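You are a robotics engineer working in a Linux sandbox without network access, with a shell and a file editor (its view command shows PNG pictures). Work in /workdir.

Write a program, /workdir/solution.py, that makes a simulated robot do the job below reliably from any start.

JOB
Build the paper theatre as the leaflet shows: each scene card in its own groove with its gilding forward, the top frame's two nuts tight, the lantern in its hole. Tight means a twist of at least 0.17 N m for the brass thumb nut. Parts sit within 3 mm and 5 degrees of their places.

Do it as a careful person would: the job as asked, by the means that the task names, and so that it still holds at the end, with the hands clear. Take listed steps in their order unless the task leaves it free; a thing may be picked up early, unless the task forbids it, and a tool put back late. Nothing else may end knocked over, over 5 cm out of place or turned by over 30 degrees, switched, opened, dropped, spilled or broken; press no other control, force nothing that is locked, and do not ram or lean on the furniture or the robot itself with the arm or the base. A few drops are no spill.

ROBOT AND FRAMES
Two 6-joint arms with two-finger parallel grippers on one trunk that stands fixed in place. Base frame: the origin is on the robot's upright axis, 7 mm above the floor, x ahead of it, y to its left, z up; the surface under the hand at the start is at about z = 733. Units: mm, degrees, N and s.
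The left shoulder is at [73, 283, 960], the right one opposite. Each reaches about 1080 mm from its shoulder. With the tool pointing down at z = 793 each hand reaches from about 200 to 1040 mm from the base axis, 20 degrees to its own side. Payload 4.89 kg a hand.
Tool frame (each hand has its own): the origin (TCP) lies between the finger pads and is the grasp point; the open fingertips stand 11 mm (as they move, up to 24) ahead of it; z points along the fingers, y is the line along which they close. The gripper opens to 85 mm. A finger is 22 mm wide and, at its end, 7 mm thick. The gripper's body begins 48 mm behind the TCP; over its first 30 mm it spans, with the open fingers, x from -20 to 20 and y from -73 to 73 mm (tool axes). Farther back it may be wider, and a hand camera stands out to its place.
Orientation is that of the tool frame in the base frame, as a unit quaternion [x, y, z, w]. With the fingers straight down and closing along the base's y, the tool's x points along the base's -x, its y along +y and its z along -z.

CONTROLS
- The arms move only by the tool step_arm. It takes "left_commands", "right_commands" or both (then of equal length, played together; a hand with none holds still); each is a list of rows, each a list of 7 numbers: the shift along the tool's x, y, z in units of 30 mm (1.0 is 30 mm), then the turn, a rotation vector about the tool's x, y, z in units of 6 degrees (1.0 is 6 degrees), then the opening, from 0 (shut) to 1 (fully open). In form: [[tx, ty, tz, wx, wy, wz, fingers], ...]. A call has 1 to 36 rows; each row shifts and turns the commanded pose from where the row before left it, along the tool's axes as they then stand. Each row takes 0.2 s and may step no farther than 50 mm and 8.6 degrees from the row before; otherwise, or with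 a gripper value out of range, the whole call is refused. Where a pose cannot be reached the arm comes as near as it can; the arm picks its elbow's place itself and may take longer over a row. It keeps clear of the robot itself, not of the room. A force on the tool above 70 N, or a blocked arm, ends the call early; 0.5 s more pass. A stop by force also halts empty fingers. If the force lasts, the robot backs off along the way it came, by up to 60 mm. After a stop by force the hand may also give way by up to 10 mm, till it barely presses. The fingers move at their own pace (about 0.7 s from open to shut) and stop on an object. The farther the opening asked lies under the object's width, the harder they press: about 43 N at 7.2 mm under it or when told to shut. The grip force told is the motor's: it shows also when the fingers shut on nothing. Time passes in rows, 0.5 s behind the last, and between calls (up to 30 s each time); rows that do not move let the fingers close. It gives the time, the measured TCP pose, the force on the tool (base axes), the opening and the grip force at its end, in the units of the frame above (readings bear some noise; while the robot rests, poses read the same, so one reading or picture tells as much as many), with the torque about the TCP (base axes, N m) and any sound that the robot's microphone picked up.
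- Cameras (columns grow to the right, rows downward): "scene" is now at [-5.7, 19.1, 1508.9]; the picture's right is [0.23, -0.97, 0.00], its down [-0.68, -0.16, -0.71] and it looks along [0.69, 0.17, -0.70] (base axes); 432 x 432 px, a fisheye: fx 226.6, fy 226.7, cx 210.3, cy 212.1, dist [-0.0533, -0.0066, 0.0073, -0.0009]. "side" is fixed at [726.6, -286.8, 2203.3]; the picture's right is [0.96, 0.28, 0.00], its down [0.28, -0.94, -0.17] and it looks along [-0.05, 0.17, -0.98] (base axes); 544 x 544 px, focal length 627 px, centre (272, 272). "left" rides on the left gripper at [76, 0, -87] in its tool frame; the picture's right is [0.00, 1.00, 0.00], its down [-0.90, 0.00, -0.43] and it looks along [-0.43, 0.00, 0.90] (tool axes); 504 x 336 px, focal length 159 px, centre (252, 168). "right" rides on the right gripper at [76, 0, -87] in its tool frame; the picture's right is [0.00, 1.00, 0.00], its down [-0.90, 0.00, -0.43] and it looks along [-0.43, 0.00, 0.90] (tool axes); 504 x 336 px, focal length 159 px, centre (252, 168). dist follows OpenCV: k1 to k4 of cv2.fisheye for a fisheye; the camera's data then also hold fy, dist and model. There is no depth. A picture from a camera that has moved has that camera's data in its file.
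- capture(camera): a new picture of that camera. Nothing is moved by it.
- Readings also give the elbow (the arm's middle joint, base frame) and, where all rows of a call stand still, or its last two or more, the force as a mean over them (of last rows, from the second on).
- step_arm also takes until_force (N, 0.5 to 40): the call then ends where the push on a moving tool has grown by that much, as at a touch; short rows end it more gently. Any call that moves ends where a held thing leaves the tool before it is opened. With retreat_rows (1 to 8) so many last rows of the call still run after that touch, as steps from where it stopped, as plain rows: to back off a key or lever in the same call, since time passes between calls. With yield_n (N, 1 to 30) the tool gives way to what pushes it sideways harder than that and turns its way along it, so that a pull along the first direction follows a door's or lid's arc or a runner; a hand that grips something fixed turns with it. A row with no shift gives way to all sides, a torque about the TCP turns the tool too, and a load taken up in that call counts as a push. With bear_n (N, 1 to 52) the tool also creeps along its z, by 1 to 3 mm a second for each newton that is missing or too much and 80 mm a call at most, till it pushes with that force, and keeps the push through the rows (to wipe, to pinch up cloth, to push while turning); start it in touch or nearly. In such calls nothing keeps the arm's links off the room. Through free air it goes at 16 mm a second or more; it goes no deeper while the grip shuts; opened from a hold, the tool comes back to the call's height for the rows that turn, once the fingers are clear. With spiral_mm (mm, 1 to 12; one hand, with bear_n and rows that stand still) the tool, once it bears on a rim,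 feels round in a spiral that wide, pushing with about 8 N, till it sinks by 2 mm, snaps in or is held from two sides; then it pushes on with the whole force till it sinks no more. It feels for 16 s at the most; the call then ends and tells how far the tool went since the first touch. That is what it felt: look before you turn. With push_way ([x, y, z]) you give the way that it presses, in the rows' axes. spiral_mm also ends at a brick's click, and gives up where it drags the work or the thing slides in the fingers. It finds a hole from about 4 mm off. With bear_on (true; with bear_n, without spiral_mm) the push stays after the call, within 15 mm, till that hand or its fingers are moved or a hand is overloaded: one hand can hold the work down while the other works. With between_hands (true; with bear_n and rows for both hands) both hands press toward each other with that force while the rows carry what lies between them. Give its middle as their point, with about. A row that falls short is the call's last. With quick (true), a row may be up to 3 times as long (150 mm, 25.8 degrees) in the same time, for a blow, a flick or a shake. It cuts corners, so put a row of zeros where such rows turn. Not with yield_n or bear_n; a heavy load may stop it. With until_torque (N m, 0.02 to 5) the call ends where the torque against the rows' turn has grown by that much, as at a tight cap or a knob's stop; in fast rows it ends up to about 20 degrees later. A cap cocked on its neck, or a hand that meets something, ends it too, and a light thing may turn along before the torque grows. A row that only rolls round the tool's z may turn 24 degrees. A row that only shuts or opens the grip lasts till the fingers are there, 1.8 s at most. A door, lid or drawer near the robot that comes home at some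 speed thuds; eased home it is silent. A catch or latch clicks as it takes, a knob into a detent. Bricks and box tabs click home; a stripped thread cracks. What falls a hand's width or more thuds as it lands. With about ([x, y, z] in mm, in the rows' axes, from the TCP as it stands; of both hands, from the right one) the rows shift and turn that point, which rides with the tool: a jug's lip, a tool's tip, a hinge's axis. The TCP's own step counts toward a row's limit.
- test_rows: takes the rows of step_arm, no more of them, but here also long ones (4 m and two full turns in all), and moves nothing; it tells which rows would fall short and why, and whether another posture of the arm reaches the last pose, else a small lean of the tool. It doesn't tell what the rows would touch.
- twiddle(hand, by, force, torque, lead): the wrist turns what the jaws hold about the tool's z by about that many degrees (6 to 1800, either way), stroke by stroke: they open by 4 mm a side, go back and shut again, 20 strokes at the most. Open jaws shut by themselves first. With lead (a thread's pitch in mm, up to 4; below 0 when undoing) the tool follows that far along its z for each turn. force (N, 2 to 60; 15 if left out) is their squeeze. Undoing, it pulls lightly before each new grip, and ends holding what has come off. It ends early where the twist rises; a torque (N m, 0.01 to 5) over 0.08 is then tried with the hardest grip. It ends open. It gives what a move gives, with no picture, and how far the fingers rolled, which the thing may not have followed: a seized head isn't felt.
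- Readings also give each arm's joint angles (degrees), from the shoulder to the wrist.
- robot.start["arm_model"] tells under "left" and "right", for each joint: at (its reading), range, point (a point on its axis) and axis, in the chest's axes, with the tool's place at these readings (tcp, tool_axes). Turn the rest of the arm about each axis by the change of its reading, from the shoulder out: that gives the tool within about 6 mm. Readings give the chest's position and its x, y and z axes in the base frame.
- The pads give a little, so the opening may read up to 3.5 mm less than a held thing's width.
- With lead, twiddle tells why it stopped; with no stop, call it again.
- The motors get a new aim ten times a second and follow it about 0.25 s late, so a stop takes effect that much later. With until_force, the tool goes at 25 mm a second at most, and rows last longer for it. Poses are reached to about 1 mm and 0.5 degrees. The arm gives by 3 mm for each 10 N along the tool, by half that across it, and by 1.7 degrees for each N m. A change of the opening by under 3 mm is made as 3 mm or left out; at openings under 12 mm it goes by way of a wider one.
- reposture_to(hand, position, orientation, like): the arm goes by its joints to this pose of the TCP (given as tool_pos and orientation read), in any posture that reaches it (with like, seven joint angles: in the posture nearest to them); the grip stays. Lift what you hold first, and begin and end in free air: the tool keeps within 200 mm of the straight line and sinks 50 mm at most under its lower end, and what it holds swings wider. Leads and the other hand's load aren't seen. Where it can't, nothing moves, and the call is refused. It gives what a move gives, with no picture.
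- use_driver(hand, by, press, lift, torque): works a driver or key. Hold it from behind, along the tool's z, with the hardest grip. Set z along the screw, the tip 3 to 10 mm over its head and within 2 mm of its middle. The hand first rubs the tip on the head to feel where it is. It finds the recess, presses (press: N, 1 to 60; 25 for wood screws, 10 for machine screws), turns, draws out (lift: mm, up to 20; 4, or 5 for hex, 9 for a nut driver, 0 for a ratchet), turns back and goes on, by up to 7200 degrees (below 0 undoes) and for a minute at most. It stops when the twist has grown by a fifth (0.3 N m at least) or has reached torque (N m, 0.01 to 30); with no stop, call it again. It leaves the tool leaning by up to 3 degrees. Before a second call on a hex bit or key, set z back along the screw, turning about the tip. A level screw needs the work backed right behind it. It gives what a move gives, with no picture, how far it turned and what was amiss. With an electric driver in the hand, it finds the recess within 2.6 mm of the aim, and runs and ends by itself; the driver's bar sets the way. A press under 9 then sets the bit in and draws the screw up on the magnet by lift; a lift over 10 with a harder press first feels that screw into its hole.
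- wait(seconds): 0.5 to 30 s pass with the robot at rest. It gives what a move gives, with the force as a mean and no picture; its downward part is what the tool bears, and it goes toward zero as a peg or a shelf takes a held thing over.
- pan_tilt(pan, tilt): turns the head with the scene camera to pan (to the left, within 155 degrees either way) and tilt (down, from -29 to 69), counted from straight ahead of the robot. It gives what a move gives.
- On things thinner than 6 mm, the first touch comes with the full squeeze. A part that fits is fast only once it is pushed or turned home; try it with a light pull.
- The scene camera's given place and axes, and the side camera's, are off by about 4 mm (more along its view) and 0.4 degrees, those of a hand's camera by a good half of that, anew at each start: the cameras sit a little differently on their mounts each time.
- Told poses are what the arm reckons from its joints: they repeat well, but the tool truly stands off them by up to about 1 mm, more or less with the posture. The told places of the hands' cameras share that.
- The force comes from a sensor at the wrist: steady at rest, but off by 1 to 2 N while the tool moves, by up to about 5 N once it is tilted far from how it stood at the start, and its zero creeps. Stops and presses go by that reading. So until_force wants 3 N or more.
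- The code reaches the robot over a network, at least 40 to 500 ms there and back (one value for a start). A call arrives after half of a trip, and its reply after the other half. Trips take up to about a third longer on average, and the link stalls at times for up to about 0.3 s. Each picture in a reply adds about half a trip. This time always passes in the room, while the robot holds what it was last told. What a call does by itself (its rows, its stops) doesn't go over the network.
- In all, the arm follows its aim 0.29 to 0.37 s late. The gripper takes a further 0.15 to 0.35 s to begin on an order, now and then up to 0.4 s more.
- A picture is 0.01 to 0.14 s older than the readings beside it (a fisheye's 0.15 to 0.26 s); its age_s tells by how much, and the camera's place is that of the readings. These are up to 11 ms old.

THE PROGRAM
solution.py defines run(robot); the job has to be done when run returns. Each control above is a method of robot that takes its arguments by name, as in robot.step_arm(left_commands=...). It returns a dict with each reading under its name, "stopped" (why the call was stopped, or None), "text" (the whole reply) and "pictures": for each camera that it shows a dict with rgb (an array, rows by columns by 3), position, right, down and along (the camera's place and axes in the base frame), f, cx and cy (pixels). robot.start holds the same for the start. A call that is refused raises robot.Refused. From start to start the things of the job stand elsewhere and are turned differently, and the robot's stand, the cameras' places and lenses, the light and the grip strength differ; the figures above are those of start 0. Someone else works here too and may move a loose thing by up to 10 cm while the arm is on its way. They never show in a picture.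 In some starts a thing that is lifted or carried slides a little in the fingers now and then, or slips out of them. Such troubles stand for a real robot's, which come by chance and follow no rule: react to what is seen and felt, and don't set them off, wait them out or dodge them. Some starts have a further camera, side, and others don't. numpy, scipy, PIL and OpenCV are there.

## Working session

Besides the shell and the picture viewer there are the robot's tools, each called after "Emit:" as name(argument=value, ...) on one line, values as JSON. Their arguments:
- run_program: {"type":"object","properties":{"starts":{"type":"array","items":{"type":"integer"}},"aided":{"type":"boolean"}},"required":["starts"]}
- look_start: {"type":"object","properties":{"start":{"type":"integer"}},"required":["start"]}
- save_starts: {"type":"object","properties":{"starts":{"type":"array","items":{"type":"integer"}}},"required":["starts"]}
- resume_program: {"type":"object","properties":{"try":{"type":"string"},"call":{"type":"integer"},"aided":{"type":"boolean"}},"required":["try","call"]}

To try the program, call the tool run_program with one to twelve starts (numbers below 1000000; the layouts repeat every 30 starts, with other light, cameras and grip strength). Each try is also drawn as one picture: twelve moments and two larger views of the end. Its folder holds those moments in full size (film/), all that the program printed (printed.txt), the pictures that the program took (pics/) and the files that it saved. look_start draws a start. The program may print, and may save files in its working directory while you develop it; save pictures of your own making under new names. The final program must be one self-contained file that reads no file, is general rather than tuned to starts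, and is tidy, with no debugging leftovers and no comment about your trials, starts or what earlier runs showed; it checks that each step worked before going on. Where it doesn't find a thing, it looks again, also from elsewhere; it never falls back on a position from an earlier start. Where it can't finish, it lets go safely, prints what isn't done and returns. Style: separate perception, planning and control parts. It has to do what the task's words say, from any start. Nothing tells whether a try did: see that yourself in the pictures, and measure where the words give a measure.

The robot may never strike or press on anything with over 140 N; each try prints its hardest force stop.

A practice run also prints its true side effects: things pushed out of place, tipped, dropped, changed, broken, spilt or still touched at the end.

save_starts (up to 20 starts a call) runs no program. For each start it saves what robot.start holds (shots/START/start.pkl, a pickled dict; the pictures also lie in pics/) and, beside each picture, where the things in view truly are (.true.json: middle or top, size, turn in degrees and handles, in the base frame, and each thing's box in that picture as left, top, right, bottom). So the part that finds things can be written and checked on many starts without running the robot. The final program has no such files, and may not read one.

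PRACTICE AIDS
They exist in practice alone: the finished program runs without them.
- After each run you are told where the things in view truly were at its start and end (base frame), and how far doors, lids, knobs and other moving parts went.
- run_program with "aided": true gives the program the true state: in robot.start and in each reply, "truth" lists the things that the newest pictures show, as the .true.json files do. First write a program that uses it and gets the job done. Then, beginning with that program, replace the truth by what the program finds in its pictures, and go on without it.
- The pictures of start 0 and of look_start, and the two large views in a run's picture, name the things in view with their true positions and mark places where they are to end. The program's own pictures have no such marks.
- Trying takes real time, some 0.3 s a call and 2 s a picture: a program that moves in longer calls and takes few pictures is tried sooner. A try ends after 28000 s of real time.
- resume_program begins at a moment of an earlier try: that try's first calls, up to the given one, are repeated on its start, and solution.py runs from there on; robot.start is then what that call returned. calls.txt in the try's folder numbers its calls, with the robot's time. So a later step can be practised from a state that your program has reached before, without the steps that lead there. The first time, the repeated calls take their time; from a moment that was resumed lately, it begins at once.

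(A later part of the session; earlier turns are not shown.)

```bash
cd /workdir && sed -n 330,596p src/30_vision.py
```

```text
    cells = cells[view.shows(apply(table @ above, cells), fingers=False)]
    to_camera, tones = inv(view.camera) @ table, view.tones(blockers)
    offsets = (cells @ to_camera[:3, :3].T).astype(np.float32)
    scores = np.zeros((len(pattern.postures), len(cells)))
    for score, posture in zip(scores, pattern.postures):
        points = apply(to_camera @ posture, pattern.points).astype(np.float32)
        for first in range(0, len(cells), 8000):
            some = slice(first, first + 8000)
            score[some] = pattern.scores(view, tones, offsets[some, None] + points)
    best, found = scores.max(0), []
    while len(found) < count and best.max(initial=0) > pattern.score:
        i = best.argmax()
        found.append(table @ shift(*cells[i]) @ pattern.postures[scores[:, i].argmax()])
        best[(np.abs(cells - cells[i])[:, :2] < (6 * pattern.step, 15 * pattern.step)).all(1)] = -1
    return found


def spot(views, pattern, table, blockers=(), count=3, rows=()):
    """Fits of the things on the table that match a pattern, the most convincing first.
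    Each guess from one view has to hold up in all of them."""
    shape, fits = pattern.shape, []
    hiding, play = [*blockers, *pattern.cover(table)], list(pattern.play)
    if len(rows):
        play[1] = ROW_PLAY
    for view in views:
        for guess in search(view, pattern, table, blockers, count, rows):
            first = align([view], shape, guess, play, (5, 3, 2), hiding)
            if first.support > 0.45:
                fits.append(align(views, shape, first.pose, play, (3, 2, 1.5), hiding))
    distinct = []
    for fit in sorted(fits, key=lambda fit: -fit.merit):
        taken = [box for other in distinct for box in moved(shape.boxes, other.pose)]
        if fit.merit > pattern.merit and all(box.distance(fit.pose[:3, 3]) > 15 for box in taken):
            distinct.append(fit)
    return [max((align(views, shape, fit.pose @ shift(aside), play, (2, 1.5, 1.5), hiding)
                 for aside in (0, 2.5, -2.5)),  # a thin part's one edge is easily taken for the other
                key=lambda fit: fit.merit) for fit in distinct]


def climb(views, pattern, guess):
    """The best score of a pattern in all views at once near a guess, and the pose that has it."""
    tones, middle = [view.tones() for view in views], pattern.points.mean(0)

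    def cost(nudges):
        back = Rotation.from_rotvec(-nudges[3:].T, degrees=True).as_matrix()
        points = apply(guess, (pattern.points - middle) @ back + nudges[:3].T[:, None] + middle)
        return -np.mean([pattern.scores(view, seen, apply(inv(view.camera), points))
                         for view, seen in zip(views, tones)], 0)

    best = differential_evolution(cost, np.outer(pattern.play, (-2, 2)), maxiter=80, popsize=25, tol=0.001,
                                  seed=0, polish=False, updating="deferred", vectorized=True)
    return -best.fun, guess @ shift(*middle) @ nudge(best.x) @ shift(*-middle)


def spot_fallen(views, pattern, table, blockers):
    """Fits of a part that has fallen, the most convincing first. Its colours lead, as its
    edges mingle with those of what it lies on."""
    found = [climb(views, pattern, guess)
             for view in views for guess in search(view, pattern, table, (), 3)]
    least = max([pattern.sure, *(score - 0.15 for score, _ in found)])
    fits = [max((align(views, pattern.shape, pose, pattern.play, (2, 2, 1.5, 1.5), blockers, lying)
                 for lying in pattern.ways), key=lambda fit: fit.merit * fit.support ** 2)
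            for score, pose in found if score > least]
    return sorted((fit for fit in fits if fit.merit > pattern.merit), key=lambda fit: -fit.merit)


def colour_at(views, points):
    """The median log colour of some points of the base frame."""
    tones = np.vstack([view.tones_at(view.tones(), apply(inv(view.camera), points)[None])[0]
                       for view in views])
    tones = tones[np.isfinite(tones[:, 0])]
    return np.median(tones, 0) if len(tones) else np.zeros(3)


def name_cards(colours, names):
    """Match cards by their colours with these names; gives (number of the card, name)."""
    distances = colour_gap(np.reshape(colours, (-1, 1, 3)), [CARDS[name] for name in names], 0.5)
    pairs = zip(*linear_sum_assignment(np.minimum(distances, 0.3) ** 2))
    return [(card, names[name]) for card, name in pairs if distances[card, name] < 0.3]


# ======================================================================================
# Perception: what is where
# ======================================================================================

LOST, GLIMPSED = 0, 1  # the merits of things that have to be looked at again
CLEARLY = 1.2  # a thing counts as fallen if that fits the pictures so many times better


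def toppled_card(pose, dropped):
    """A card's outline fits both ways round and up. It topples about its foot, so it keeps
    its left side, and its foot stays nearer to where it was dropped."""
    if pose[:3, 1] @ dropped[:3, 1] < 0:
        pose = pose @ turn(z=180)
    other = pose @ shift(z=-CARD_HEIGHT) @ turn(y=180)
    if tilt_of(pose) < 60:
        return max(pose, other, key=lambda top: top[2, 3])
    return min(pose, other, key=lambda top: norm(((top - dropped) @ shift(z=-CARD_HEIGHT))[:2, 3]))


@dataclass(eq=False)
class Thing:
    kind: str
    pose: np.ndarray
    merit: float = LOST  # of its sighting
    colour: np.ndarray = None  # a card's, as in CARDS
    fallen: tuple = ()  # if it does not stand as it did at first: the views that show it so

    @property
    def shape(self):
        return SHAPES[self.kind]

    @property
    def boxes(self):
        return moved(self.shape.boxes, self.pose)

    @property
    def middle(self):
        return np.mean([box.pose[:3, 3] for box in self.boxes], 0)

    @property
    def stance(self):
        """The pose that a hand has to go by."""
        return self.pose if self.fallen else level(self.pose)

    @property
    def upright(self):
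        """Whether its top is more or less up."""
        return self.stance[2, 2] > 0.7


@dataclass
class Scene:
    plinth: np.ndarray
    loose: list = field(default_factory=list)  # things where they were last seen
    built: list = field(default_factory=list)  # parts in the theatre, in the plinth's frame
    slots: list = field(default_factory=list)  # parts as they first stood in their racks
    misses: list = field(default_factory=list)  # grips that failed, as (hand, pose of the tool)

    @property
    def table(self):
        return raised(self.plinth, -PLINTH_HEIGHT)

    @property
    def theatre(self):
        return Group([(Plinth, np.eye(4)), *((part.shape, part.pose) for part in self.built)])

    @property
    def fixtures(self):
        """The boxes of the racks, and of the battens that hold the plinth."""
        rack = Box.spanning((-24, 24), (-70, 70), (0, RACK_HEIGHT))
        return [rack.moved(raised(slot.pose, self.table[2, 3] - slot.pose[2, 3]))
                for slot in self.slots if slot.shape in (Wall, Card)] + moved(Plinth.battens, self.plinth)

    def known(self, kind, near=np.eye(4)):
        """The loose things of a kind, the nearest to a pose first."""
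        return sorted((thing for thing in self.loose if thing.kind == kind),
                      key=lambda thing: gap_between(thing.pose, near)[0])

    def resting_place(self, thing):
        """Where a thing can be put back: in its rack, or else where it was picked up."""
        places = [slot.pose for slot in self.slots if slot.kind == thing.kind] or [thing.stance]
        return min(places, key=lambda place: gap_between(place, thing.pose)[0])

    def doubt(self, thing):
        """Keep a thing that was missed, dropped or set down as one to be looked for again,
        like those beside it, which it may have pushed."""
        if thing not in self.loose:
            self.loose.append(thing)
        for other in self.loose:
            if gap_between(other.pose, thing.pose)[0] < 55:
                other.merit = LOST

    def times_missed(self, hand, tool):
        return sum(side == hand and max(gap_between(pose, tool)) < 5 for side, pose in self.misses)

    def loose_boxes(self, but=()):
        return [box for thing in self.loose if thing not in but for box in thing.boxes]

    def boxes(self, but=()):
        return moved(self.theatre.boxes, self.plinth) + self.loose_boxes(but)

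    def note(self, views, shape, rows=()):
        """Add the upright things of this shape that the views show; keep the best sightings."""
        old = [thing for thing in self.loose if thing.shape is shape]
        wanted = [kind for kind in KIT if SHAPES[kind] is shape]
        for part in self.built:
            if part.shape is shape:
                wanted.remove(part.kind)
        new, count = [], max(3, len(wanted))
        for fit in spot(views, UPRIGHT[shape], self.table, self.boxes(but=old), count, rows):
            thing = Thing(wanted[0], fit.pose, fit.merit)
            if tilt_of(fit.pose) > 8:
                thing.fallen = tuple(views)
            if shape is Card:
                thing.colour = colour_at(views, apply(fit.pose, line((0, -60, 0), (0, 60, 0), 6)[:, :3]))
                if fit.spread[1] > 0.4 or fit.merit < 40 * len(views):
                    thing.merit = GLIMPSED
            new.append(thing)
        kept = []
        for thing in sorted(new + old, key=lambda thing: -thing.merit):
            if all(gap_between(thing.pose, other.pose)[0] > 15 for other in kept):
                kept.append(thing)
        if shape is Card:
            kept = self.named(kept, wanted)
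        self.loose = [thing for thing in self.loose if thing not in old] + kept[:len(wanted)]

    @staticmethod
    def named(cards, names):
        """Those of the cards that the names fit; the better seen cards choose first."""
        named = []
        for _, group in itertools.groupby(cards, lambda card: min(card.merit, GLIMPSED + 1)):
            group, left = list(group), [name for name in names if all(card.kind != name for card in named)]
            for number, name in name_cards([card.colour for card in group], left) if left else ():
                group[number].kind = name
                named.append(group[number])
        return named

    def note_fallen(self, views, kind, dropped):
        """Add a thing that was dropped at a pose and does not stand upright now, unless an
        upright sighting is about as convincing."""
        blockers = self.boxes(but=self.known(kind))
        for fit in spot_fallen(views, fallen_pattern(kind), self.table, blockers):
            pose = toppled_card(fit.pose, dropped) if kind in CARDS else fit.pose
            thing = Thing(kind, pose, fit.merit, CARDS.get(kind), tuple(views))
            if Plinth.boxes[0].moved(self.plinth).distance(thing.middle) < 3:  # a marking on the plinth
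                continue
            rivals = self.known(kind, pose)
            if rivals and gap_between(rivals[0].pose, pose)[0] > 40:
                rivals.sort(key=lambda thing: thing.merit)
            if not rivals or fit.merit > CLEARLY * rivals[0].merit:
                self.loose = [other for other in self.loose if other not in rivals[:1]] + [thing]

    def note_slots(self):
        """Remember where walls, cards and the lantern stand in their racks."""
        for thing in self.loose:
            standing = thing.shape in (Wall, Card, Lantern) and thing.merit > GLIMPSED and not thing.fallen
            if standing and all(gap_between(slot.pose, thing.pose)[0] > 20 for slot in self.slots):
                self.slots.append(Thing(thing.kind, level(thing.pose)))

    def confirm(self, view, thing):
        """Refine a loose thing's pose from close by; False if it is not there, or lies otherwise."""
        blockers, pattern = self.boxes(but=[thing]), UPRIGHT[thing.shape]
        if thing.fallen:
            play = fallen_pattern(thing.kind).play
            pose = align([view, *thing.fallen], thing.shape, thing.pose, play, (3, 2, 1.5), blockers).pose
            fit = align([view], thing.shape, pose, np.minimum(play, 0.5), (2, 1.5), blockers)
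        else:
            aside = ROW_PLAY if thing.shape is Card else 3  # a card is seen edge-on
            fit = align([view], thing.shape, thing.pose, np.minimum(pattern.play, (3, aside, 0.7, 1, 1, 2)),
                        blockers=blockers + pattern.cover(self.table))
        if fit.support < (0.5 if thing.fallen else 0.65) or fit.count < 15:
            return False
        if thing.shape is Nut and thing.upright:
            upturned = align([view], Nut, fit.pose, pattern.play, (2, 1.5, 1.5), blockers, Nut.UPTURNED)
            if upturned.merit > CLEARLY * fit.merit:
                return False
        thing.pose = fit.pose
        return True

    def update_plinth(self, view, blockers=()):
        fit = align([view], self.theatre, self.plinth, (2, 2, 2, 0.05, 0.05, 0.5), (3, 2, 1.5, 1.5),
                    [*blockers, *self.loose_boxes()])
        if fit.support > 0.55 and fit.count > 40:
            self.plinth = level(fit.pose)
        elif fit.support < 0.4 and fit.count > 100 * fit.support:
            raise Trouble("the theatre is not where it stood")
```

Emit:
run_program(starts=[77,78,79,80,81,82,83,84,85,86,87,88])

```text
start 77: the program ran to its end; ended at 1535 s after 527 calls; force stops 0; side effects: none; picture: runs/066_start77/film.png
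truly, at the start (base frame, mm): grooved wall middle [726.0, 306.0, 788.0], turned -173.0 degrees; grooved wall middle [740.0, -165.0, 788.0], turned -173.0 degrees; sky scene card middle [691.0, -171.0, 783.0], turned -83.0 degrees; hill scene card middle [639.0, 296.0, 783.0], turned -83.0 degrees; town scene card middle [559.0, 287.0, 783.0], turned -83.0 degrees; forest scene card middle [652.0, -175.0, 783.0], turned -83.0 degrees; fence scene card middle [677.0, 301.0, 783.0], turned -83.0 degrees; curtain scene card middle [614.0, -180.0, 783.0], turned -83.0 degrees; arch scene card middle [598.0, 292.0, 783.0], turned -83.0 degrees; top frame middle [896.0, -195.0, 739.0], turned 85.0 degrees; toy street lantern middle [696.0, -291.0, 774.0], turned -83.0 degrees; brass thumb nut middle [669.0, 413.0, 742.0], turned -10.0 degrees; brass thumb nut middle [770.0, 512.0, 742.0], turned -176.0 degrees; theatre plinth middle [715.0, 68.0, 799.0], turned -83.0 degrees
truly, at the end (base frame, mm): grooved wall middle [724.0, 139.0, 793.0], turned -84.0 degrees; grooved wall middle [739.0, 2.0, 793.0], turned 96.0 degrees; sky scene card middle [779.0, 75.0, 796.0], turned -84.0 degrees; hill scene card middle [763.0, 74.0, 796.0], turned -84.0 degrees; town scene card middle [747.0, 72.0, 796.0], turned -84.0 degrees; forest scene card middle [732.0, 70.0, 796.0], turned -84.0 degrees; fence scene card middle [716.0, 69.0, 796.0], turned -84.0 degrees; curtain scene card middle [700.0, 68.0, 796.0], turned -84.0 degrees; arch scene card middle [684.0, 65.0, 796.0], turned -84.0 degrees; top frame middle [732.0, 71.0, 845.0], turned 96.0 degrees; toy street lantern middle [641.0, 103.0, 779.0], turned -83.0 degrees; brass thumb nut middle [741.0, -17.0, 857.0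], turned -33.0 degrees; brass thumb nut middle [722.0, 158.0, 857.0], turned 142.0 degrees
The theatre is built.

start 78: the program ran to its end; ended at 1405 s after 462 calls; force stops 0; side effects: none; picture: runs/066_start78/film.png
truly, at the start (base frame, mm): grooved wall middle [690.0, 232.0, 799.0], turned -177.0 degrees; grooved wall middle [676.0, -240.0, 799.0], turned -177.0 degrees; sky scene card middle [627.0, -242.0, 794.0], turned -87.0 degrees; hill scene card middle [603.0, 227.0, 794.0], turned -87.0 degrees; town scene card middle [523.0, 222.0, 794.0], turned -87.0 degrees; forest scene card middle [588.0, -245.0, 794.0], turned -87.0 degrees; fence scene card middle [641.0, 229.0, 794.0], turned -87.0 degrees; curtain scene card middle [550.0, -247.0, 794.0], turned -87.0 degrees; arch scene card middle [562.0, 225.0, 794.0], turned -87.0 degrees; top frame middle [777.0, -255.0, 751.0], turned -84.0 degrees; toy street lantern middle [625.0, -363.0, 785.0], turned -87.0 degrees; brass thumb nut middle [517.0, 325.0, 753.0], turned -121.0 degrees; brass thumb nut middle [825.0, 63.0, 753.0], turned 74.0 degrees; theatre plinth middle [665.0, -5.0, 810.0], turned -87.0 degrees
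truly, at the end (base frame, mm): grooved wall middle [678.0, 66.0, 804.0], turned -87.0 degrees; grooved wall middle [686.0, -72.0, 804.0], turned 93.0 degrees; sky scene card middle [729.0, 0.0, 807.0], turned -87.0 degrees; hill scene card middle [713.0, -1.0, 807.0], turned -87.0 degrees; town scene card middle [697.0, -4.0, 807.0], turned -87.0 degrees; forest scene card middle [681.0, -3.0, 807.0], turned -87.0 degrees; fence scene card middle [666.0, -4.0, 807.0], turned -87.0 degrees; curtain scene card middle [650.0, -5.0, 807.0], turned -87.0 degrees; arch scene card middle [634.0, -7.0, 807.0], turned -87.0 degrees; top frame middle [681.0, -3.0, 856.0], turned 93.0 degrees; toy street lantern middle [593.0, 34.0, 791.0], turned -86.0 degrees; brass thumb nut middle [677.0, 84.0, 868.0], turned -86.0 degrees; brass thumb nut middle [686.0, -92.0, 868.0], turned 98.0 degrees
The theatre is built.

start 79: the program ran to its end; ended at 1529 s after 459 calls; force stops 0; side effects: none; picture: runs/066_start79/film.png
truly, at the start (base frame, mm): grooved wall middle [735.0, 284.0, 791.0], turned -179.0 degrees; grooved wall middle [702.0, -186.0, 791.0], turned -179.0 degrees; sky scene card middle [652.0, -187.0, 786.0], turned -89.0 degrees; hill scene card middle [647.0, 283.0, 786.0], turned -89.0 degrees; town scene card middle [567.0, 282.0, 786.0], turned -89.0 degrees; forest scene card middle [614.0, -187.0, 786.0], turned -89.0 degrees; fence scene card middle [686.0, 284.0, 786.0], turned -89.0 degrees; curtain scene card middle [575.0, -188.0, 786.0], turned -89.0 degrees; arch scene card middle [606.0, 282.0, 786.0], turned -89.0 degrees; top frame middle [839.0, -289.0, 743.0], turned -6.0 degrees; toy street lantern middle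 [645.0, -307.0, 777.0], turned -89.0 degrees; brass thumb nut middle [757.0, 187.0, 745.0], turned -113.0 degrees; brass thumb nut middle [852.0, 188.0, 745.0], turned -34.0 degrees; theatre plinth middle [700.0, 49.0, 802.0], turned -89.0 degrees
truly, at the end (base frame, mm): grooved wall middle [715.0, 119.0, 796.0], turned -89.0 degrees; grooved wall middle [717.0, -19.0, 796.0], turned 91.0 degrees; sky scene card middle [764.0, 50.0, 799.0], turned -89.0 degrees; hill scene card middle [748.0, 50.0, 799.0], turned -89.0 degrees; town scene card middle [732.0, 49.0, 799.0], turned -89.0 degrees; forest scene card middle [716.0, 50.0, 799.0], turned -89.0 degrees; fence scene card middle [699.0, 50.0, 799.0], turned -89.0 degrees; curtain scene card middle [684.0, 50.0, 799.0], turned -89.0 degrees; arch scene card middle [668.0, 49.0, 799.0], turned -89.0 degrees; top frame middle [716.0, 50.0, 849.0], turned -89.0 degrees; toy street lantern middle [628.0, 90.0, 783.0], turned -89.0 degrees; brass thumb nut middle [717.0, -38.0, 860.0], turned -77.0 degrees; brass thumb nut middle [714.0, 138.0, 860.0], turned -70.0 degrees
The theatre is built.

start 80: the program ran to its end; ended at 1405 s after 471 calls; force stops 0; side effects: none; picture: runs/066_start80/film.png
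truly, at the start (base frame, mm): grooved wall middle [702.0, 168.0, 794.0], turned -174.0 degrees; grooved wall middle [712.0, -303.0, 794.0], turned -174.0 degrees; sky scene card middle [663.0, -308.0, 789.0], turned -84.0 degrees; hill scene card middle [614.0, 159.0, 789.0], turned -84.0 degrees; town scene card middle [535.0, 151.0, 789.0], turned -84.0 degrees; forest scene card middle [624.0, -312.0, 789.0], turned -84.0 degrees; fence scene card middle [653.0, 163.0, 789.0], turned -84.0 degrees; curtain scene card middle [585.0, -317.0, 789.0], turned -84.0 degrees; arch scene card middle [573.0, 155.0, 789.0], turned -84.0 degrees; top frame middle [911.0, -268.0, 745.0], turned -84.0 degrees; toy street lantern middle [667.0, -429.0, 779.0], turned -84.0 degrees; brass thumb nut middle [569.0, -79.0, 748.0], turned -20.0 degrees; brass thumb nut middle [800.0, 72.0, 748.0], turned 90.0 degrees; theatre plinth middle [689.0, -69.0, 805.0], turned -84.0 degrees; leaflet middle [961.0, 86.0, 873.0], turned -82.0 degrees
truly, at the end (base frame, mm): grooved wall middle [698.0, 2.0, 799.0], turned -84.0 degrees; grooved wall middle [712.0, -136.0, 799.0], turned 96.0 degrees; sky scene card middle [752.0, -62.0, 802.0], turned -84.0 degrees; hill scene card middle [737.0, -64.0, 802.0], turned -84.0 degrees; town scene card middle [721.0, -66.0, 802.0], turned -84.0 degrees; forest scene card middle [705.0, -67.0, 802.0], turned -84.0 degrees; fence scene card middle [689.0, -68.0, 802.0], turned -84.0 degrees; curtain scene card middle [673.0, -70.0, 802.0], turned -84.0 degrees; arch scene card middle [657.0, -71.0, 802.0], turned -84.0 degrees; top frame middle [704.0, -67.0, 851.0], turned 96.0 degrees; toy street lantern middle [615.0, -34.0, 785.0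], turned -84.0 degrees; brass thumb nut middle [714.0, -154.0, 862.0], turned -53.0 degrees; brass thumb nut middle [696.0, 21.0, 863.0], turned -173.0 degrees
The theatre is built.

start 81: the program ran to its end; ended at 1612 s after 503 calls; force stops 0; side effects: none; picture: runs/066_start81/film.png
truly, at the start (base frame, mm): grooved wall middle [813.0, 105.0, 795.0], turned 175.0 degrees; grooved wall middle [734.0, -360.0, 795.0], turned 175.0 degrees; sky scene card middle [685.0, -356.0, 790.0], turned -95.0 degrees; hill scene card middle [726.0, 113.0, 790.0], turned -95.0 degrees; town scene card middle [646.0, 119.0, 790.0], turned -95.0 degrees; forest scene card middle [646.0, -352.0, 790.0], turned -95.0 degrees; fence scene card middle [765.0, 109.0, 790.0], turned -95.0 degrees; curtain scene card middle [608.0, -349.0, 790.0], turned -95.0 degrees; arch scene card middle [685.0, 116.0, 790.0], turned -95.0 degrees; top frame middle [840.0, -475.0, 747.0], turned -92.0 degrees; toy street lantern middle [666.0, -475.0, 781.0], turned -95.0 degrees; brass thumb nut middle [670.0, 277.0, 749.0], turned 128.0 degrees; brass thumb nut middle [940.0, 198.0, 749.0], turned 23.0 degrees; theatre plinth middle [756.0, -126.0, 806.0], turned -95.0 degrees
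truly, at the end (base frame, mm): grooved wall middle [777.0, -59.0, 800.0], turned -95.0 degrees; grooved wall middle [766.0, -197.0, 800.0], turned 85.0 degrees; sky scene card middle [819.0, -132.0, 803.0], turned -95.0 degrees; hill scene card middle [803.0, -131.0, 803.0], turned -95.0 degrees; town scene card middle [787.0, -131.0, 803.0], turned -95.0 degrees; forest scene card middle [771.0, -129.0, 803.0], turned -95.0 degrees; fence scene card middle [755.0, -126.0, 803.0], turned -95.0 degrees; curtain scene card middle [739.0, -126.0, 803.0], turned -95.0 degrees; arch scene card middle [723.0, -124.0, 803.0], turned -95.0 degrees; top frame middle [772.0, -127.0, 853.0], turned -95.0 degrees; toy street lantern middle [688.0, -79.0, 787.0], turned -33.0 degrees; brass thumb nut middle [778.0, -40.0, 864.0], turned 82.0 degrees; brass thumb nut middle [764.0, -216.0, 864.0], turned -44.0 degrees
The theatre is built.

start 82: the program ran to its end; ended at 1501 s after 474 calls; force stops 0; side effects: none; picture: runs/066_start82/film.png
truly, at the start (base frame, mm): grooved wall middle [715.0, 111.0, 784.0], turned 174.0 degrees; grooved wall middle [622.0, -351.0, 784.0], turned 174.0 degrees; sky scene card middle [574.0, -345.0, 779.0], turned -96.0 degrees; hill scene card middle [628.0, 121.0, 779.0], turned -96.0 degrees; town scene card middle [548.0, 130.0, 779.0], turned -96.0 degrees; forest scene card middle [535.0, -341.0, 779.0], turned -96.0 degrees; fence scene card middle [666.0, 117.0, 779.0], turned -96.0 degrees; curtain scene card middle [496.0, -337.0, 779.0], turned -96.0 degrees; arch scene card middle [587.0, 126.0, 779.0], turned -96.0 degrees; top frame middle [736.0, -415.0, 736.0], turned -95.0 degrees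; toy street lantern middle [551.0, -464.0, 770.0], turned -96.0 degrees; brass thumb nut middle [528.0, -44.0, 738.0], turned -147.0 degrees; brass thumb nut middle [853.0, 46.0, 738.0], turned 99.0 degrees; theatre plinth middle [651.0, -118.0, 795.0], turned -96.0 degrees; leaflet middle [972.0, -278.0, 864.0], turned -98.0 degrees
truly, at the end (base frame, mm): grooved wall middle [674.0, -50.0, 789.0], turned -96.0 degrees; grooved wall middle [659.0, -188.0, 789.0], turned 84.0 degrees; sky scene card middle [714.0, -125.0, 792.0], turned -96.0 degrees; hill scene card middle [698.0, -122.0, 792.0], turned -96.0 degrees; town scene card middle [682.0, -122.0, 792.0], turned -96.0 degrees; forest scene card middle [667.0, -120.0, 792.0], turned -96.0 degrees; fence scene card middle [651.0, -119.0, 792.0], turned -96.0 degrees; curtain scene card middle [634.0, -116.0, 792.0], turned -96.0 degrees; arch scene card middle [619.0, -114.0, 792.0], turned -96.0 degrees; top frame middle [667.0, -119.0, 842.0], turned -96.0 degrees; toy street lantern middle [585.0, -68.0, 776.0], turned 24.0 degrees; brass thumb nut middle [657.0, -207.0, 853.0], turned 175.0 degrees; brass thumb nut middle [676.0, -32.0, 853.0], turned 61.0 degrees
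The theatre is built.

start 83: the program ran to its end; ended at 1348 s after 453 calls; force stops 0; side effects: none; picture: runs/066_start83/film.png
truly, at the start (base frame, mm): grooved wall middle [661.0, 94.0, 799.0], turned 174.0 degrees; grooved wall middle [573.0, -370.0, 799.0], turned 174.0 degrees; sky scene card middle [524.0, -365.0, 794.0], turned -96.0 degrees; hill scene card middle [574.0, 103.0, 794.0], turned -96.0 degrees; town scene card middle [494.0, 111.0, 794.0], turned -96.0 degrees; forest scene card middle [485.0, -361.0, 794.0], turned -96.0 degrees; fence scene card middle [612.0, 99.0, 794.0], turned -96.0 degrees; curtain scene card middle [447.0, -357.0, 794.0], turned -96.0 degrees; arch scene card middle [533.0, 107.0, 794.0], turned -96.0 degrees; top frame middle [698.0, -366.0, 751.0], turned -98.0 degrees; toy street lantern middle [503.0, -483.0, 785.0], turned -96.0 degrees; brass thumb nut middle [459.0, -61.0, 753.0], turned 131.0 degrees; brass thumb nut middle [499.0, 310.0, 753.0], turned 11.0 degrees; leaflet middle [898.0, -243.0, 879.0], turned -97.0 degrees; theatre plinth middle [599.0, -136.0, 810.0], turned -96.0 degrees
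truly, at the end (base frame, mm): grooved wall middle [622.0, -69.0, 804.0], turned -96.0 degrees; grooved wall middle [608.0, -207.0, 804.0], turned 84.0 degrees; sky scene card middle [663.0, -143.0, 807.0], turned -96.0 degrees; hill scene card middle [647.0, -141.0, 807.0], turned -96.0 degrees; town scene card middle [631.0, -140.0, 807.0], turned -96.0 degrees; forest scene card middle [615.0, -137.0, 807.0], turned -96.0 degrees; fence scene card middle [599.0, -136.0, 807.0], turned -96.0 degrees; curtain scene card middle [583.0, -136.0, 807.0], turned -96.0 degrees; arch scene card middle [568.0, -134.0, 807.0], turned -96.0 degrees; top frame middle [615.0, -137.0, 857.0], turned -96.0 degrees; toy street lantern middle [533.0, -87.0, 791.0], turned 174.0 degrees; brass thumb nut middle [606.0, -225.0, 868.0], turned 69.0 degrees; brass thumb nut middle [624.0, -50.0, 868.0], turned -26.0 degrees
The theatre is built.

start 84: the program ran to its end; ended at 1452 s after 475 calls; force stops 0; side effects: none; picture: runs/066_start84/film.png
truly, at the start (base frame, mm): grooved wall middle [743.0, 206.0, 783.0], turned -177.0 degrees; grooved wall middle [730.0, -266.0, 783.0], turned -177.0 degrees; sky scene card middle [681.0, -268.0, 778.0], turned -87.0 degrees; hill scene card middle [655.0, 201.0, 778.0], turned -87.0 degrees; town scene card middle [575.0, 196.0, 778.0], turned -87.0 degrees; forest scene card middle [642.0, -271.0, 778.0], turned -87.0 degrees; fence scene card middle [694.0, 203.0, 778.0], turned -87.0 degrees; curtain scene card middle [604.0, -273.0, 778.0], turned -87.0 degrees; arch scene card middle [614.0, 198.0, 778.0], turned -87.0 degrees; top frame middle [838.0, -283.0, 734.0], turned -90.0 degrees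; toy street lantern middle [679.0, -389.0, 769.0], turned -87.0 degrees; brass thumb nut middle [545.0, -26.0, 737.0], turned 130.0 degrees; brass thumb nut middle [811.0, 295.0, 737.0], turned 151.0 degrees; theatre plinth middle [718.0, -31.0, 794.0], turned -87.0 degrees
truly, at the end (base frame, mm): grooved wall middle [731.0, 40.0, 788.0], turned -87.0 degrees; grooved wall middle [738.0, -98.0, 788.0], turned 93.0 degrees; sky scene card middle [782.0, -28.0, 791.0], turned -87.0 degrees; hill scene card middle [766.0, -28.0, 791.0], turned -87.0 degrees; town scene card middle [750.0, -29.0, 791.0], turned -87.0 degrees; forest scene card middle [734.0, -29.0, 791.0], turned -87.0 degrees; fence scene card middle [718.0, -30.0, 791.0], turned -87.0 degrees; curtain scene card middle [702.0, -32.0, 791.0], turned -87.0 degrees; arch scene card middle [687.0, -31.0, 791.0], turned -87.0 degrees; top frame middle [734.0, -29.0, 840.0], turned 93.0 degrees; toy street lantern middle [645.0, 8.0, 774.0], turned -87.0 degrees; brass thumb nut middle [739.0, -117.0, 852.0], turned 103.0 degrees; brass thumb nut middle [729.0, 58.0, 852.0], turned 112.0 degrees
The theatre is built.

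start 85: the program ran to its end; ended at 1325 s after 443 calls; force stops 0; side effects: none; picture: runs/066_start85/film.png
truly, at the start (base frame, mm): grooved wall middle [725.0, 130.0, 802.0], turned 179.0 degrees; grooved wall middle [674.0, -339.0, 802.0], turned 179.0 degrees; sky scene card middle [625.0, -338.0, 797.0], turned -91.0 degrees; hill scene card middle [637.0, 132.0, 797.0], turned -91.0 degrees; town scene card middle [557.0, 134.0, 797.0], turned -91.0 degrees; forest scene card middle [586.0, -337.0, 797.0], turned -91.0 degrees; fence scene card middle [676.0, 131.0, 797.0], turned -91.0 degrees; curtain scene card middle [547.0, -336.0, 797.0], turned -91.0 degrees; arch scene card middle [596.0, 133.0, 797.0], turned -91.0 degrees; top frame middle [825.0, -384.0, 754.0], turned -90.0 degrees; toy street lantern middle [613.0, -458.0, 788.0], turned -91.0 degrees; brass thumb nut middle [700.0, 349.0, 756.0], turned 170.0 degrees; brass thumb nut middle [561.0, 11.0, 756.0], turned 85.0 degrees; theatre plinth middle [682.0, -104.0, 813.0], turned -91.0 degrees
truly, at the end (base frame, mm): grooved wall middle [700.0, -36.0, 807.0], turned -91.0 degrees; grooved wall middle [696.0, -174.0, 807.0], turned 89.0 degrees; sky scene card middle [745.0, -106.0, 810.0], turned -92.0 degrees; hill scene card middle [729.0, -106.0, 810.0], turned -92.0 degrees; town scene card middle [713.0, -106.0, 810.0], turned -92.0 degrees; forest scene card middle [698.0, -105.0, 810.0], turned -91.0 degrees; fence scene card middle [682.0, -104.0, 810.0], turned -91.0 degrees; curtain scene card middle [665.0, -104.0, 810.0], turned -92.0 degrees; arch scene card middle [649.0, -104.0, 810.0], turned -92.0 degrees; top frame middle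 [698.0, -104.0, 860.0], turned 89.0 degrees; toy street lantern middle [612.0, -61.0, 794.0], turned -90.0 degrees; brass thumb nut middle [700.0, -17.0, 871.0], turned 131.0 degrees; brass thumb nut middle [695.0, -193.0, 871.0], turned 41.0 degrees
The theatre is built.

start 86: the program ran to its end; ended at 1501 s after 465 calls; force stops 0; side effects: none; picture: runs/066_start86/film.png
truly, at the start (base frame, mm): grooved wall middle [736.0, 304.0, 795.0], turned -174.0 degrees; grooved wall middle [749.0, -168.0, 795.0], turned -174.0 degrees; sky scene card middle [700.0, -174.0, 790.0], turned -84.0 degrees; hill scene card middle [649.0, 294.0, 790.0], turned -84.0 degrees; town scene card middle [569.0, 285.0, 790.0], turned -84.0 degrees; forest scene card middle [662.0, -178.0, 790.0], turned -84.0 degrees; fence scene card middle [687.0, 298.0, 790.0], turned -84.0 degrees; curtain scene card middle [623.0, -182.0, 790.0], turned -84.0 degrees; arch scene card middle [608.0, 289.0, 790.0], turned -84.0 degrees; top frame middle [935.0, -180.0, 746.0], turned 46.0 degrees; toy street lantern middle [705.0, -294.0, 780.0], turned -84.0 degrees; brass thumb nut middle [818.0, 477.0, 749.0], turned -85.0 degrees; brass thumb nut middle [581.0, 396.0, 749.0], turned -65.0 degrees; theatre plinth middle [725.0, 66.0, 806.0], turned -84.0 degrees
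truly, at the end (base frame, mm): grooved wall middle [734.0, 136.0, 800.0], turned -84.0 degrees; grooved wall middle [749.0, -1.0, 800.0], turned 96.0 degrees; sky scene card middle [789.0, 72.0, 803.0], turned -84.0 degrees; hill scene card middle [773.0, 72.0, 803.0], turned -84.0 degrees; town scene card middle [757.0, 70.0, 803.0], turned -84.0 degrees; forest scene card middle [741.0, 67.0, 803.0], turned -84.0 degrees; fence scene card middle [725.0, 66.0, 803.0], turned -84.0 degrees; curtain scene card middle [710.0, 63.0, 803.0], turned -84.0 degrees; arch scene card middle [693.0, 61.0, 803.0], turned -84.0 degrees; top frame middle [742.0, 67.0, 852.0], turned 96.0 degrees; toy street lantern middle [650.0, 100.0, 786.0], turned -84.0 degrees; brass thumb nut middle [731.0, 155.0, 864.0], turned -123.0 degrees; brass thumb nut middle [751.0, -20.0, 863.0], turned -45.0 degrees
The theatre is built.

start 87: the program ran to its end; ended at 1471 s after 469 calls; force stops 0; side effects: none; picture: runs/066_start87/film.png
truly, at the start (base frame, mm): grooved wall middle [647.0, 193.0, 785.0], turned 180.0 degrees; grooved wall middle [606.0, -277.0, 785.0], turned 180.0 degrees; sky scene card middle [557.0, -277.0, 780.0], turned -90.0 degrees; hill scene card middle [559.0, 193.0, 780.0], turned -90.0 degrees; town scene card middle [479.0, 193.0, 780.0], turned -90.0 degrees; forest scene card middle [518.0, -277.0, 780.0], turned -90.0 degrees; fence scene card middle [598.0, 193.0, 780.0], turned -90.0 degrees; curtain scene card middle [480.0, -277.0, 780.0], turned -90.0 degrees; arch scene card middle [518.0, 193.0, 780.0], turned -90.0 degrees; top frame middle [719.0, -286.0, 736.0], turned 97.0 degrees; toy street lantern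 middle [548.0, -397.0, 770.0], turned -90.0 degrees; brass thumb nut middle [453.0, -35.0, 739.0], turned -127.0 degrees; brass thumb nut middle [593.0, 327.0, 739.0], turned 166.0 degrees; theatre plinth middle [609.0, -42.0, 796.0], turned -90.0 degrees
truly, at the end (base frame, mm): grooved wall middle [625.0, 28.0, 790.0], turned -90.0 degrees; grooved wall middle [625.0, -110.0, 790.0], turned 90.0 degrees; sky scene card middle [673.0, -42.0, 793.0], turned -90.0 degrees; hill scene card middle [657.0, -42.0, 793.0], turned -90.0 degrees; town scene card middle [641.0, -42.0, 793.0], turned -90.0 degrees; forest scene card middle [625.0, -41.0, 793.0], turned -90.0 degrees; fence scene card middle [609.0, -42.0, 793.0], turned -90.0 degrees; curtain scene card middle [593.0, -41.0, 793.0], turned -90.0 degrees; arch scene card middle [577.0, -42.0, 793.0], turned -90.0 degrees; top frame middle [625.0, -42.0, 842.0], turned 90.0 degrees; toy street lantern middle [538.0, 0.0, 776.0], turned 30.0 degrees; brass thumb nut middle [624.0, -130.0, 854.0], turned -165.0 degrees; brass thumb nut middle [625.0, 46.0, 854.0], turned 124.0 degrees
The theatre is built.

start 88: the program ran to its end; ended at 1405 s after 481 calls; force stops 0; side effects: none; picture: runs/066_start88/film.png
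truly, at the start (base frame, mm): grooved wall middle [775.0, 214.0, 788.0], turned -173.0 degrees; grooved wall middle [792.0, -258.0, 788.0], turned -173.0 degrees; sky scene card middle [743.0, -264.0, 783.0], turned -83.0 degrees; hill scene card middle [688.0, 203.0, 783.0], turned -83.0 degrees; town scene card middle [608.0, 194.0, 783.0], turned -83.0 degrees; forest scene card middle [704.0, -268.0, 783.0], turned -83.0 degrees; fence scene card middle [726.0, 208.0, 783.0], turned -83.0 degrees; curtain scene card middle [666.0, -273.0, 783.0], turned -83.0 degrees; arch scene card middle [647.0, 198.0, 783.0], turned -83.0 degrees; top frame middle [908.0, -417.0, 739.0], turned -179.0 degrees; toy street lantern middle [749.0, -384.0, 773.0], turned -83.0 degrees; brass thumb nut middle [616.0, 303.0, 742.0], turned -170.0 degrees; brass thumb nut middle [743.0, 415.0, 742.0], turned 164.0 degrees; theatre plinth middle [765.0, -24.0, 799.0], turned -83.0 degrees
truly, at the end (base frame, mm): grooved wall middle [774.0, 47.0, 793.0], turned -83.0 degrees; grooved wall middle [791.0, -90.0, 793.0], turned 97.0 degrees; sky scene card middle [829.0, -16.0, 796.0], turned -83.0 degrees; hill scene card middle [813.0, -17.0, 796.0], turned -83.0 degrees; town scene card middle [798.0, -20.0, 796.0], turned -83.0 degrees; forest scene card middle [782.0, -21.0, 796.0], turned -83.0 degrees; fence scene card middle [766.0, -23.0, 796.0], turned -83.0 degrees; curtain scene card middle [751.0, -25.0, 796.0], turned -83.0 degrees; arch scene card middle [735.0, -26.0, 796.0], turned -83.0 degrees; top frame middle [782.0, -21.0, 845.0], turned 97.0 degrees; toy street lantern middle [691.0, 10.0, 779.0], turned -83.0 degrees; brass thumb nut middle [792.0,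 -109.0, 856.0], turned 139.0 degrees; brass thumb nut middle [771.0, 66.0, 857.0], turned 123.0 degrees
The theatre is built.
```

```bash
cd /workdir && cp -r src tmp/src_066 && python3 sm.py 066 | cut -c1-260 | head -80; ./py tmp/nutview.py 066; cp tmp/a.png tmp/nut066.png; ./py tmp/nutview.py 064; cp tmp/a.png tmp/nut064.png; cat tmp/nutview.py tmp/endview.py
```

```text
066_start77 [card hill@99 p2 h1 EVENT#109] [card forest@173 p2 h1 EVENT#182] [card curtain@242 p2 h1 EVENT#250] [nut -1@346 p2 h1 gone350] [nut 1@382 p2 h1 EVENT#389] | lantern@501 [] cpu 52.17
066_start78  | lantern@437 [] cpu 26.94
066_start79  | lantern@434 [] cpu 25.8
066_start80  | lantern@445 [] cpu 26.21
066_start81 [lantern@440 p14 h1 EVENT#448 noplan noplan noplan noplan noplan] | lantern@440 [] cpu 64.35
066_start82  | lantern@443 [] cpu 26.62
066_start83  | lantern@427 [] cpu 27.94
066_start84 [lantern@438 p1 h2 ] | lantern@438 [] cpu 27.04
066_start85  | lantern@418 [] cpu 24.82
066_start86  | lantern@440 [] cpu 25.54
066_start87  | lantern@441 [] cpu 26.36
066_start88 [nut -1@312 p2 h1 ] | lantern@455 [] cpu 38.23
import sys
from off import *
ims=[]
for d in sorted(glob.glob(f'/workdir/runs/{sys.argv[1]}*')):
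    r=os.path.basename(d); V=views(r); sc=scene_at(r,max(V)); last=max(states(r))
    for s in (1,-1):
        p=apply(sc.plinth,(16,88*s,107))
        v=[v for v in V.values() if v.n<last and norm(v.tool[:2,3]-p[:2])<10][-1]
        im=crop_at(v,p,26,3.5)[::-1,::-1].copy(); cv2.putText(im,r[4:]+' '+'RL'[s>0],(3,14),0,.5,(0,255,255),1); ims.append(im)
sheet(ims,8)
import sys
from off import *
ims=[]
for d in sorted(glob.glob(f'/workdir/runs/{sys.argv[1]}*')):
    r=os.path.basename(d); V=views(r); v=V[max(V)]; sc=scene_at(r,max(V))
    im=crop_at(v,apply(sc.plinth,(0,0,80)),150,1.3)[::-1,::-1].copy(); cv2.putText(im,r,(3,14),0,.5,(0,255,255),1); ims.append(im[40:340])
sheet(ims,4)
```

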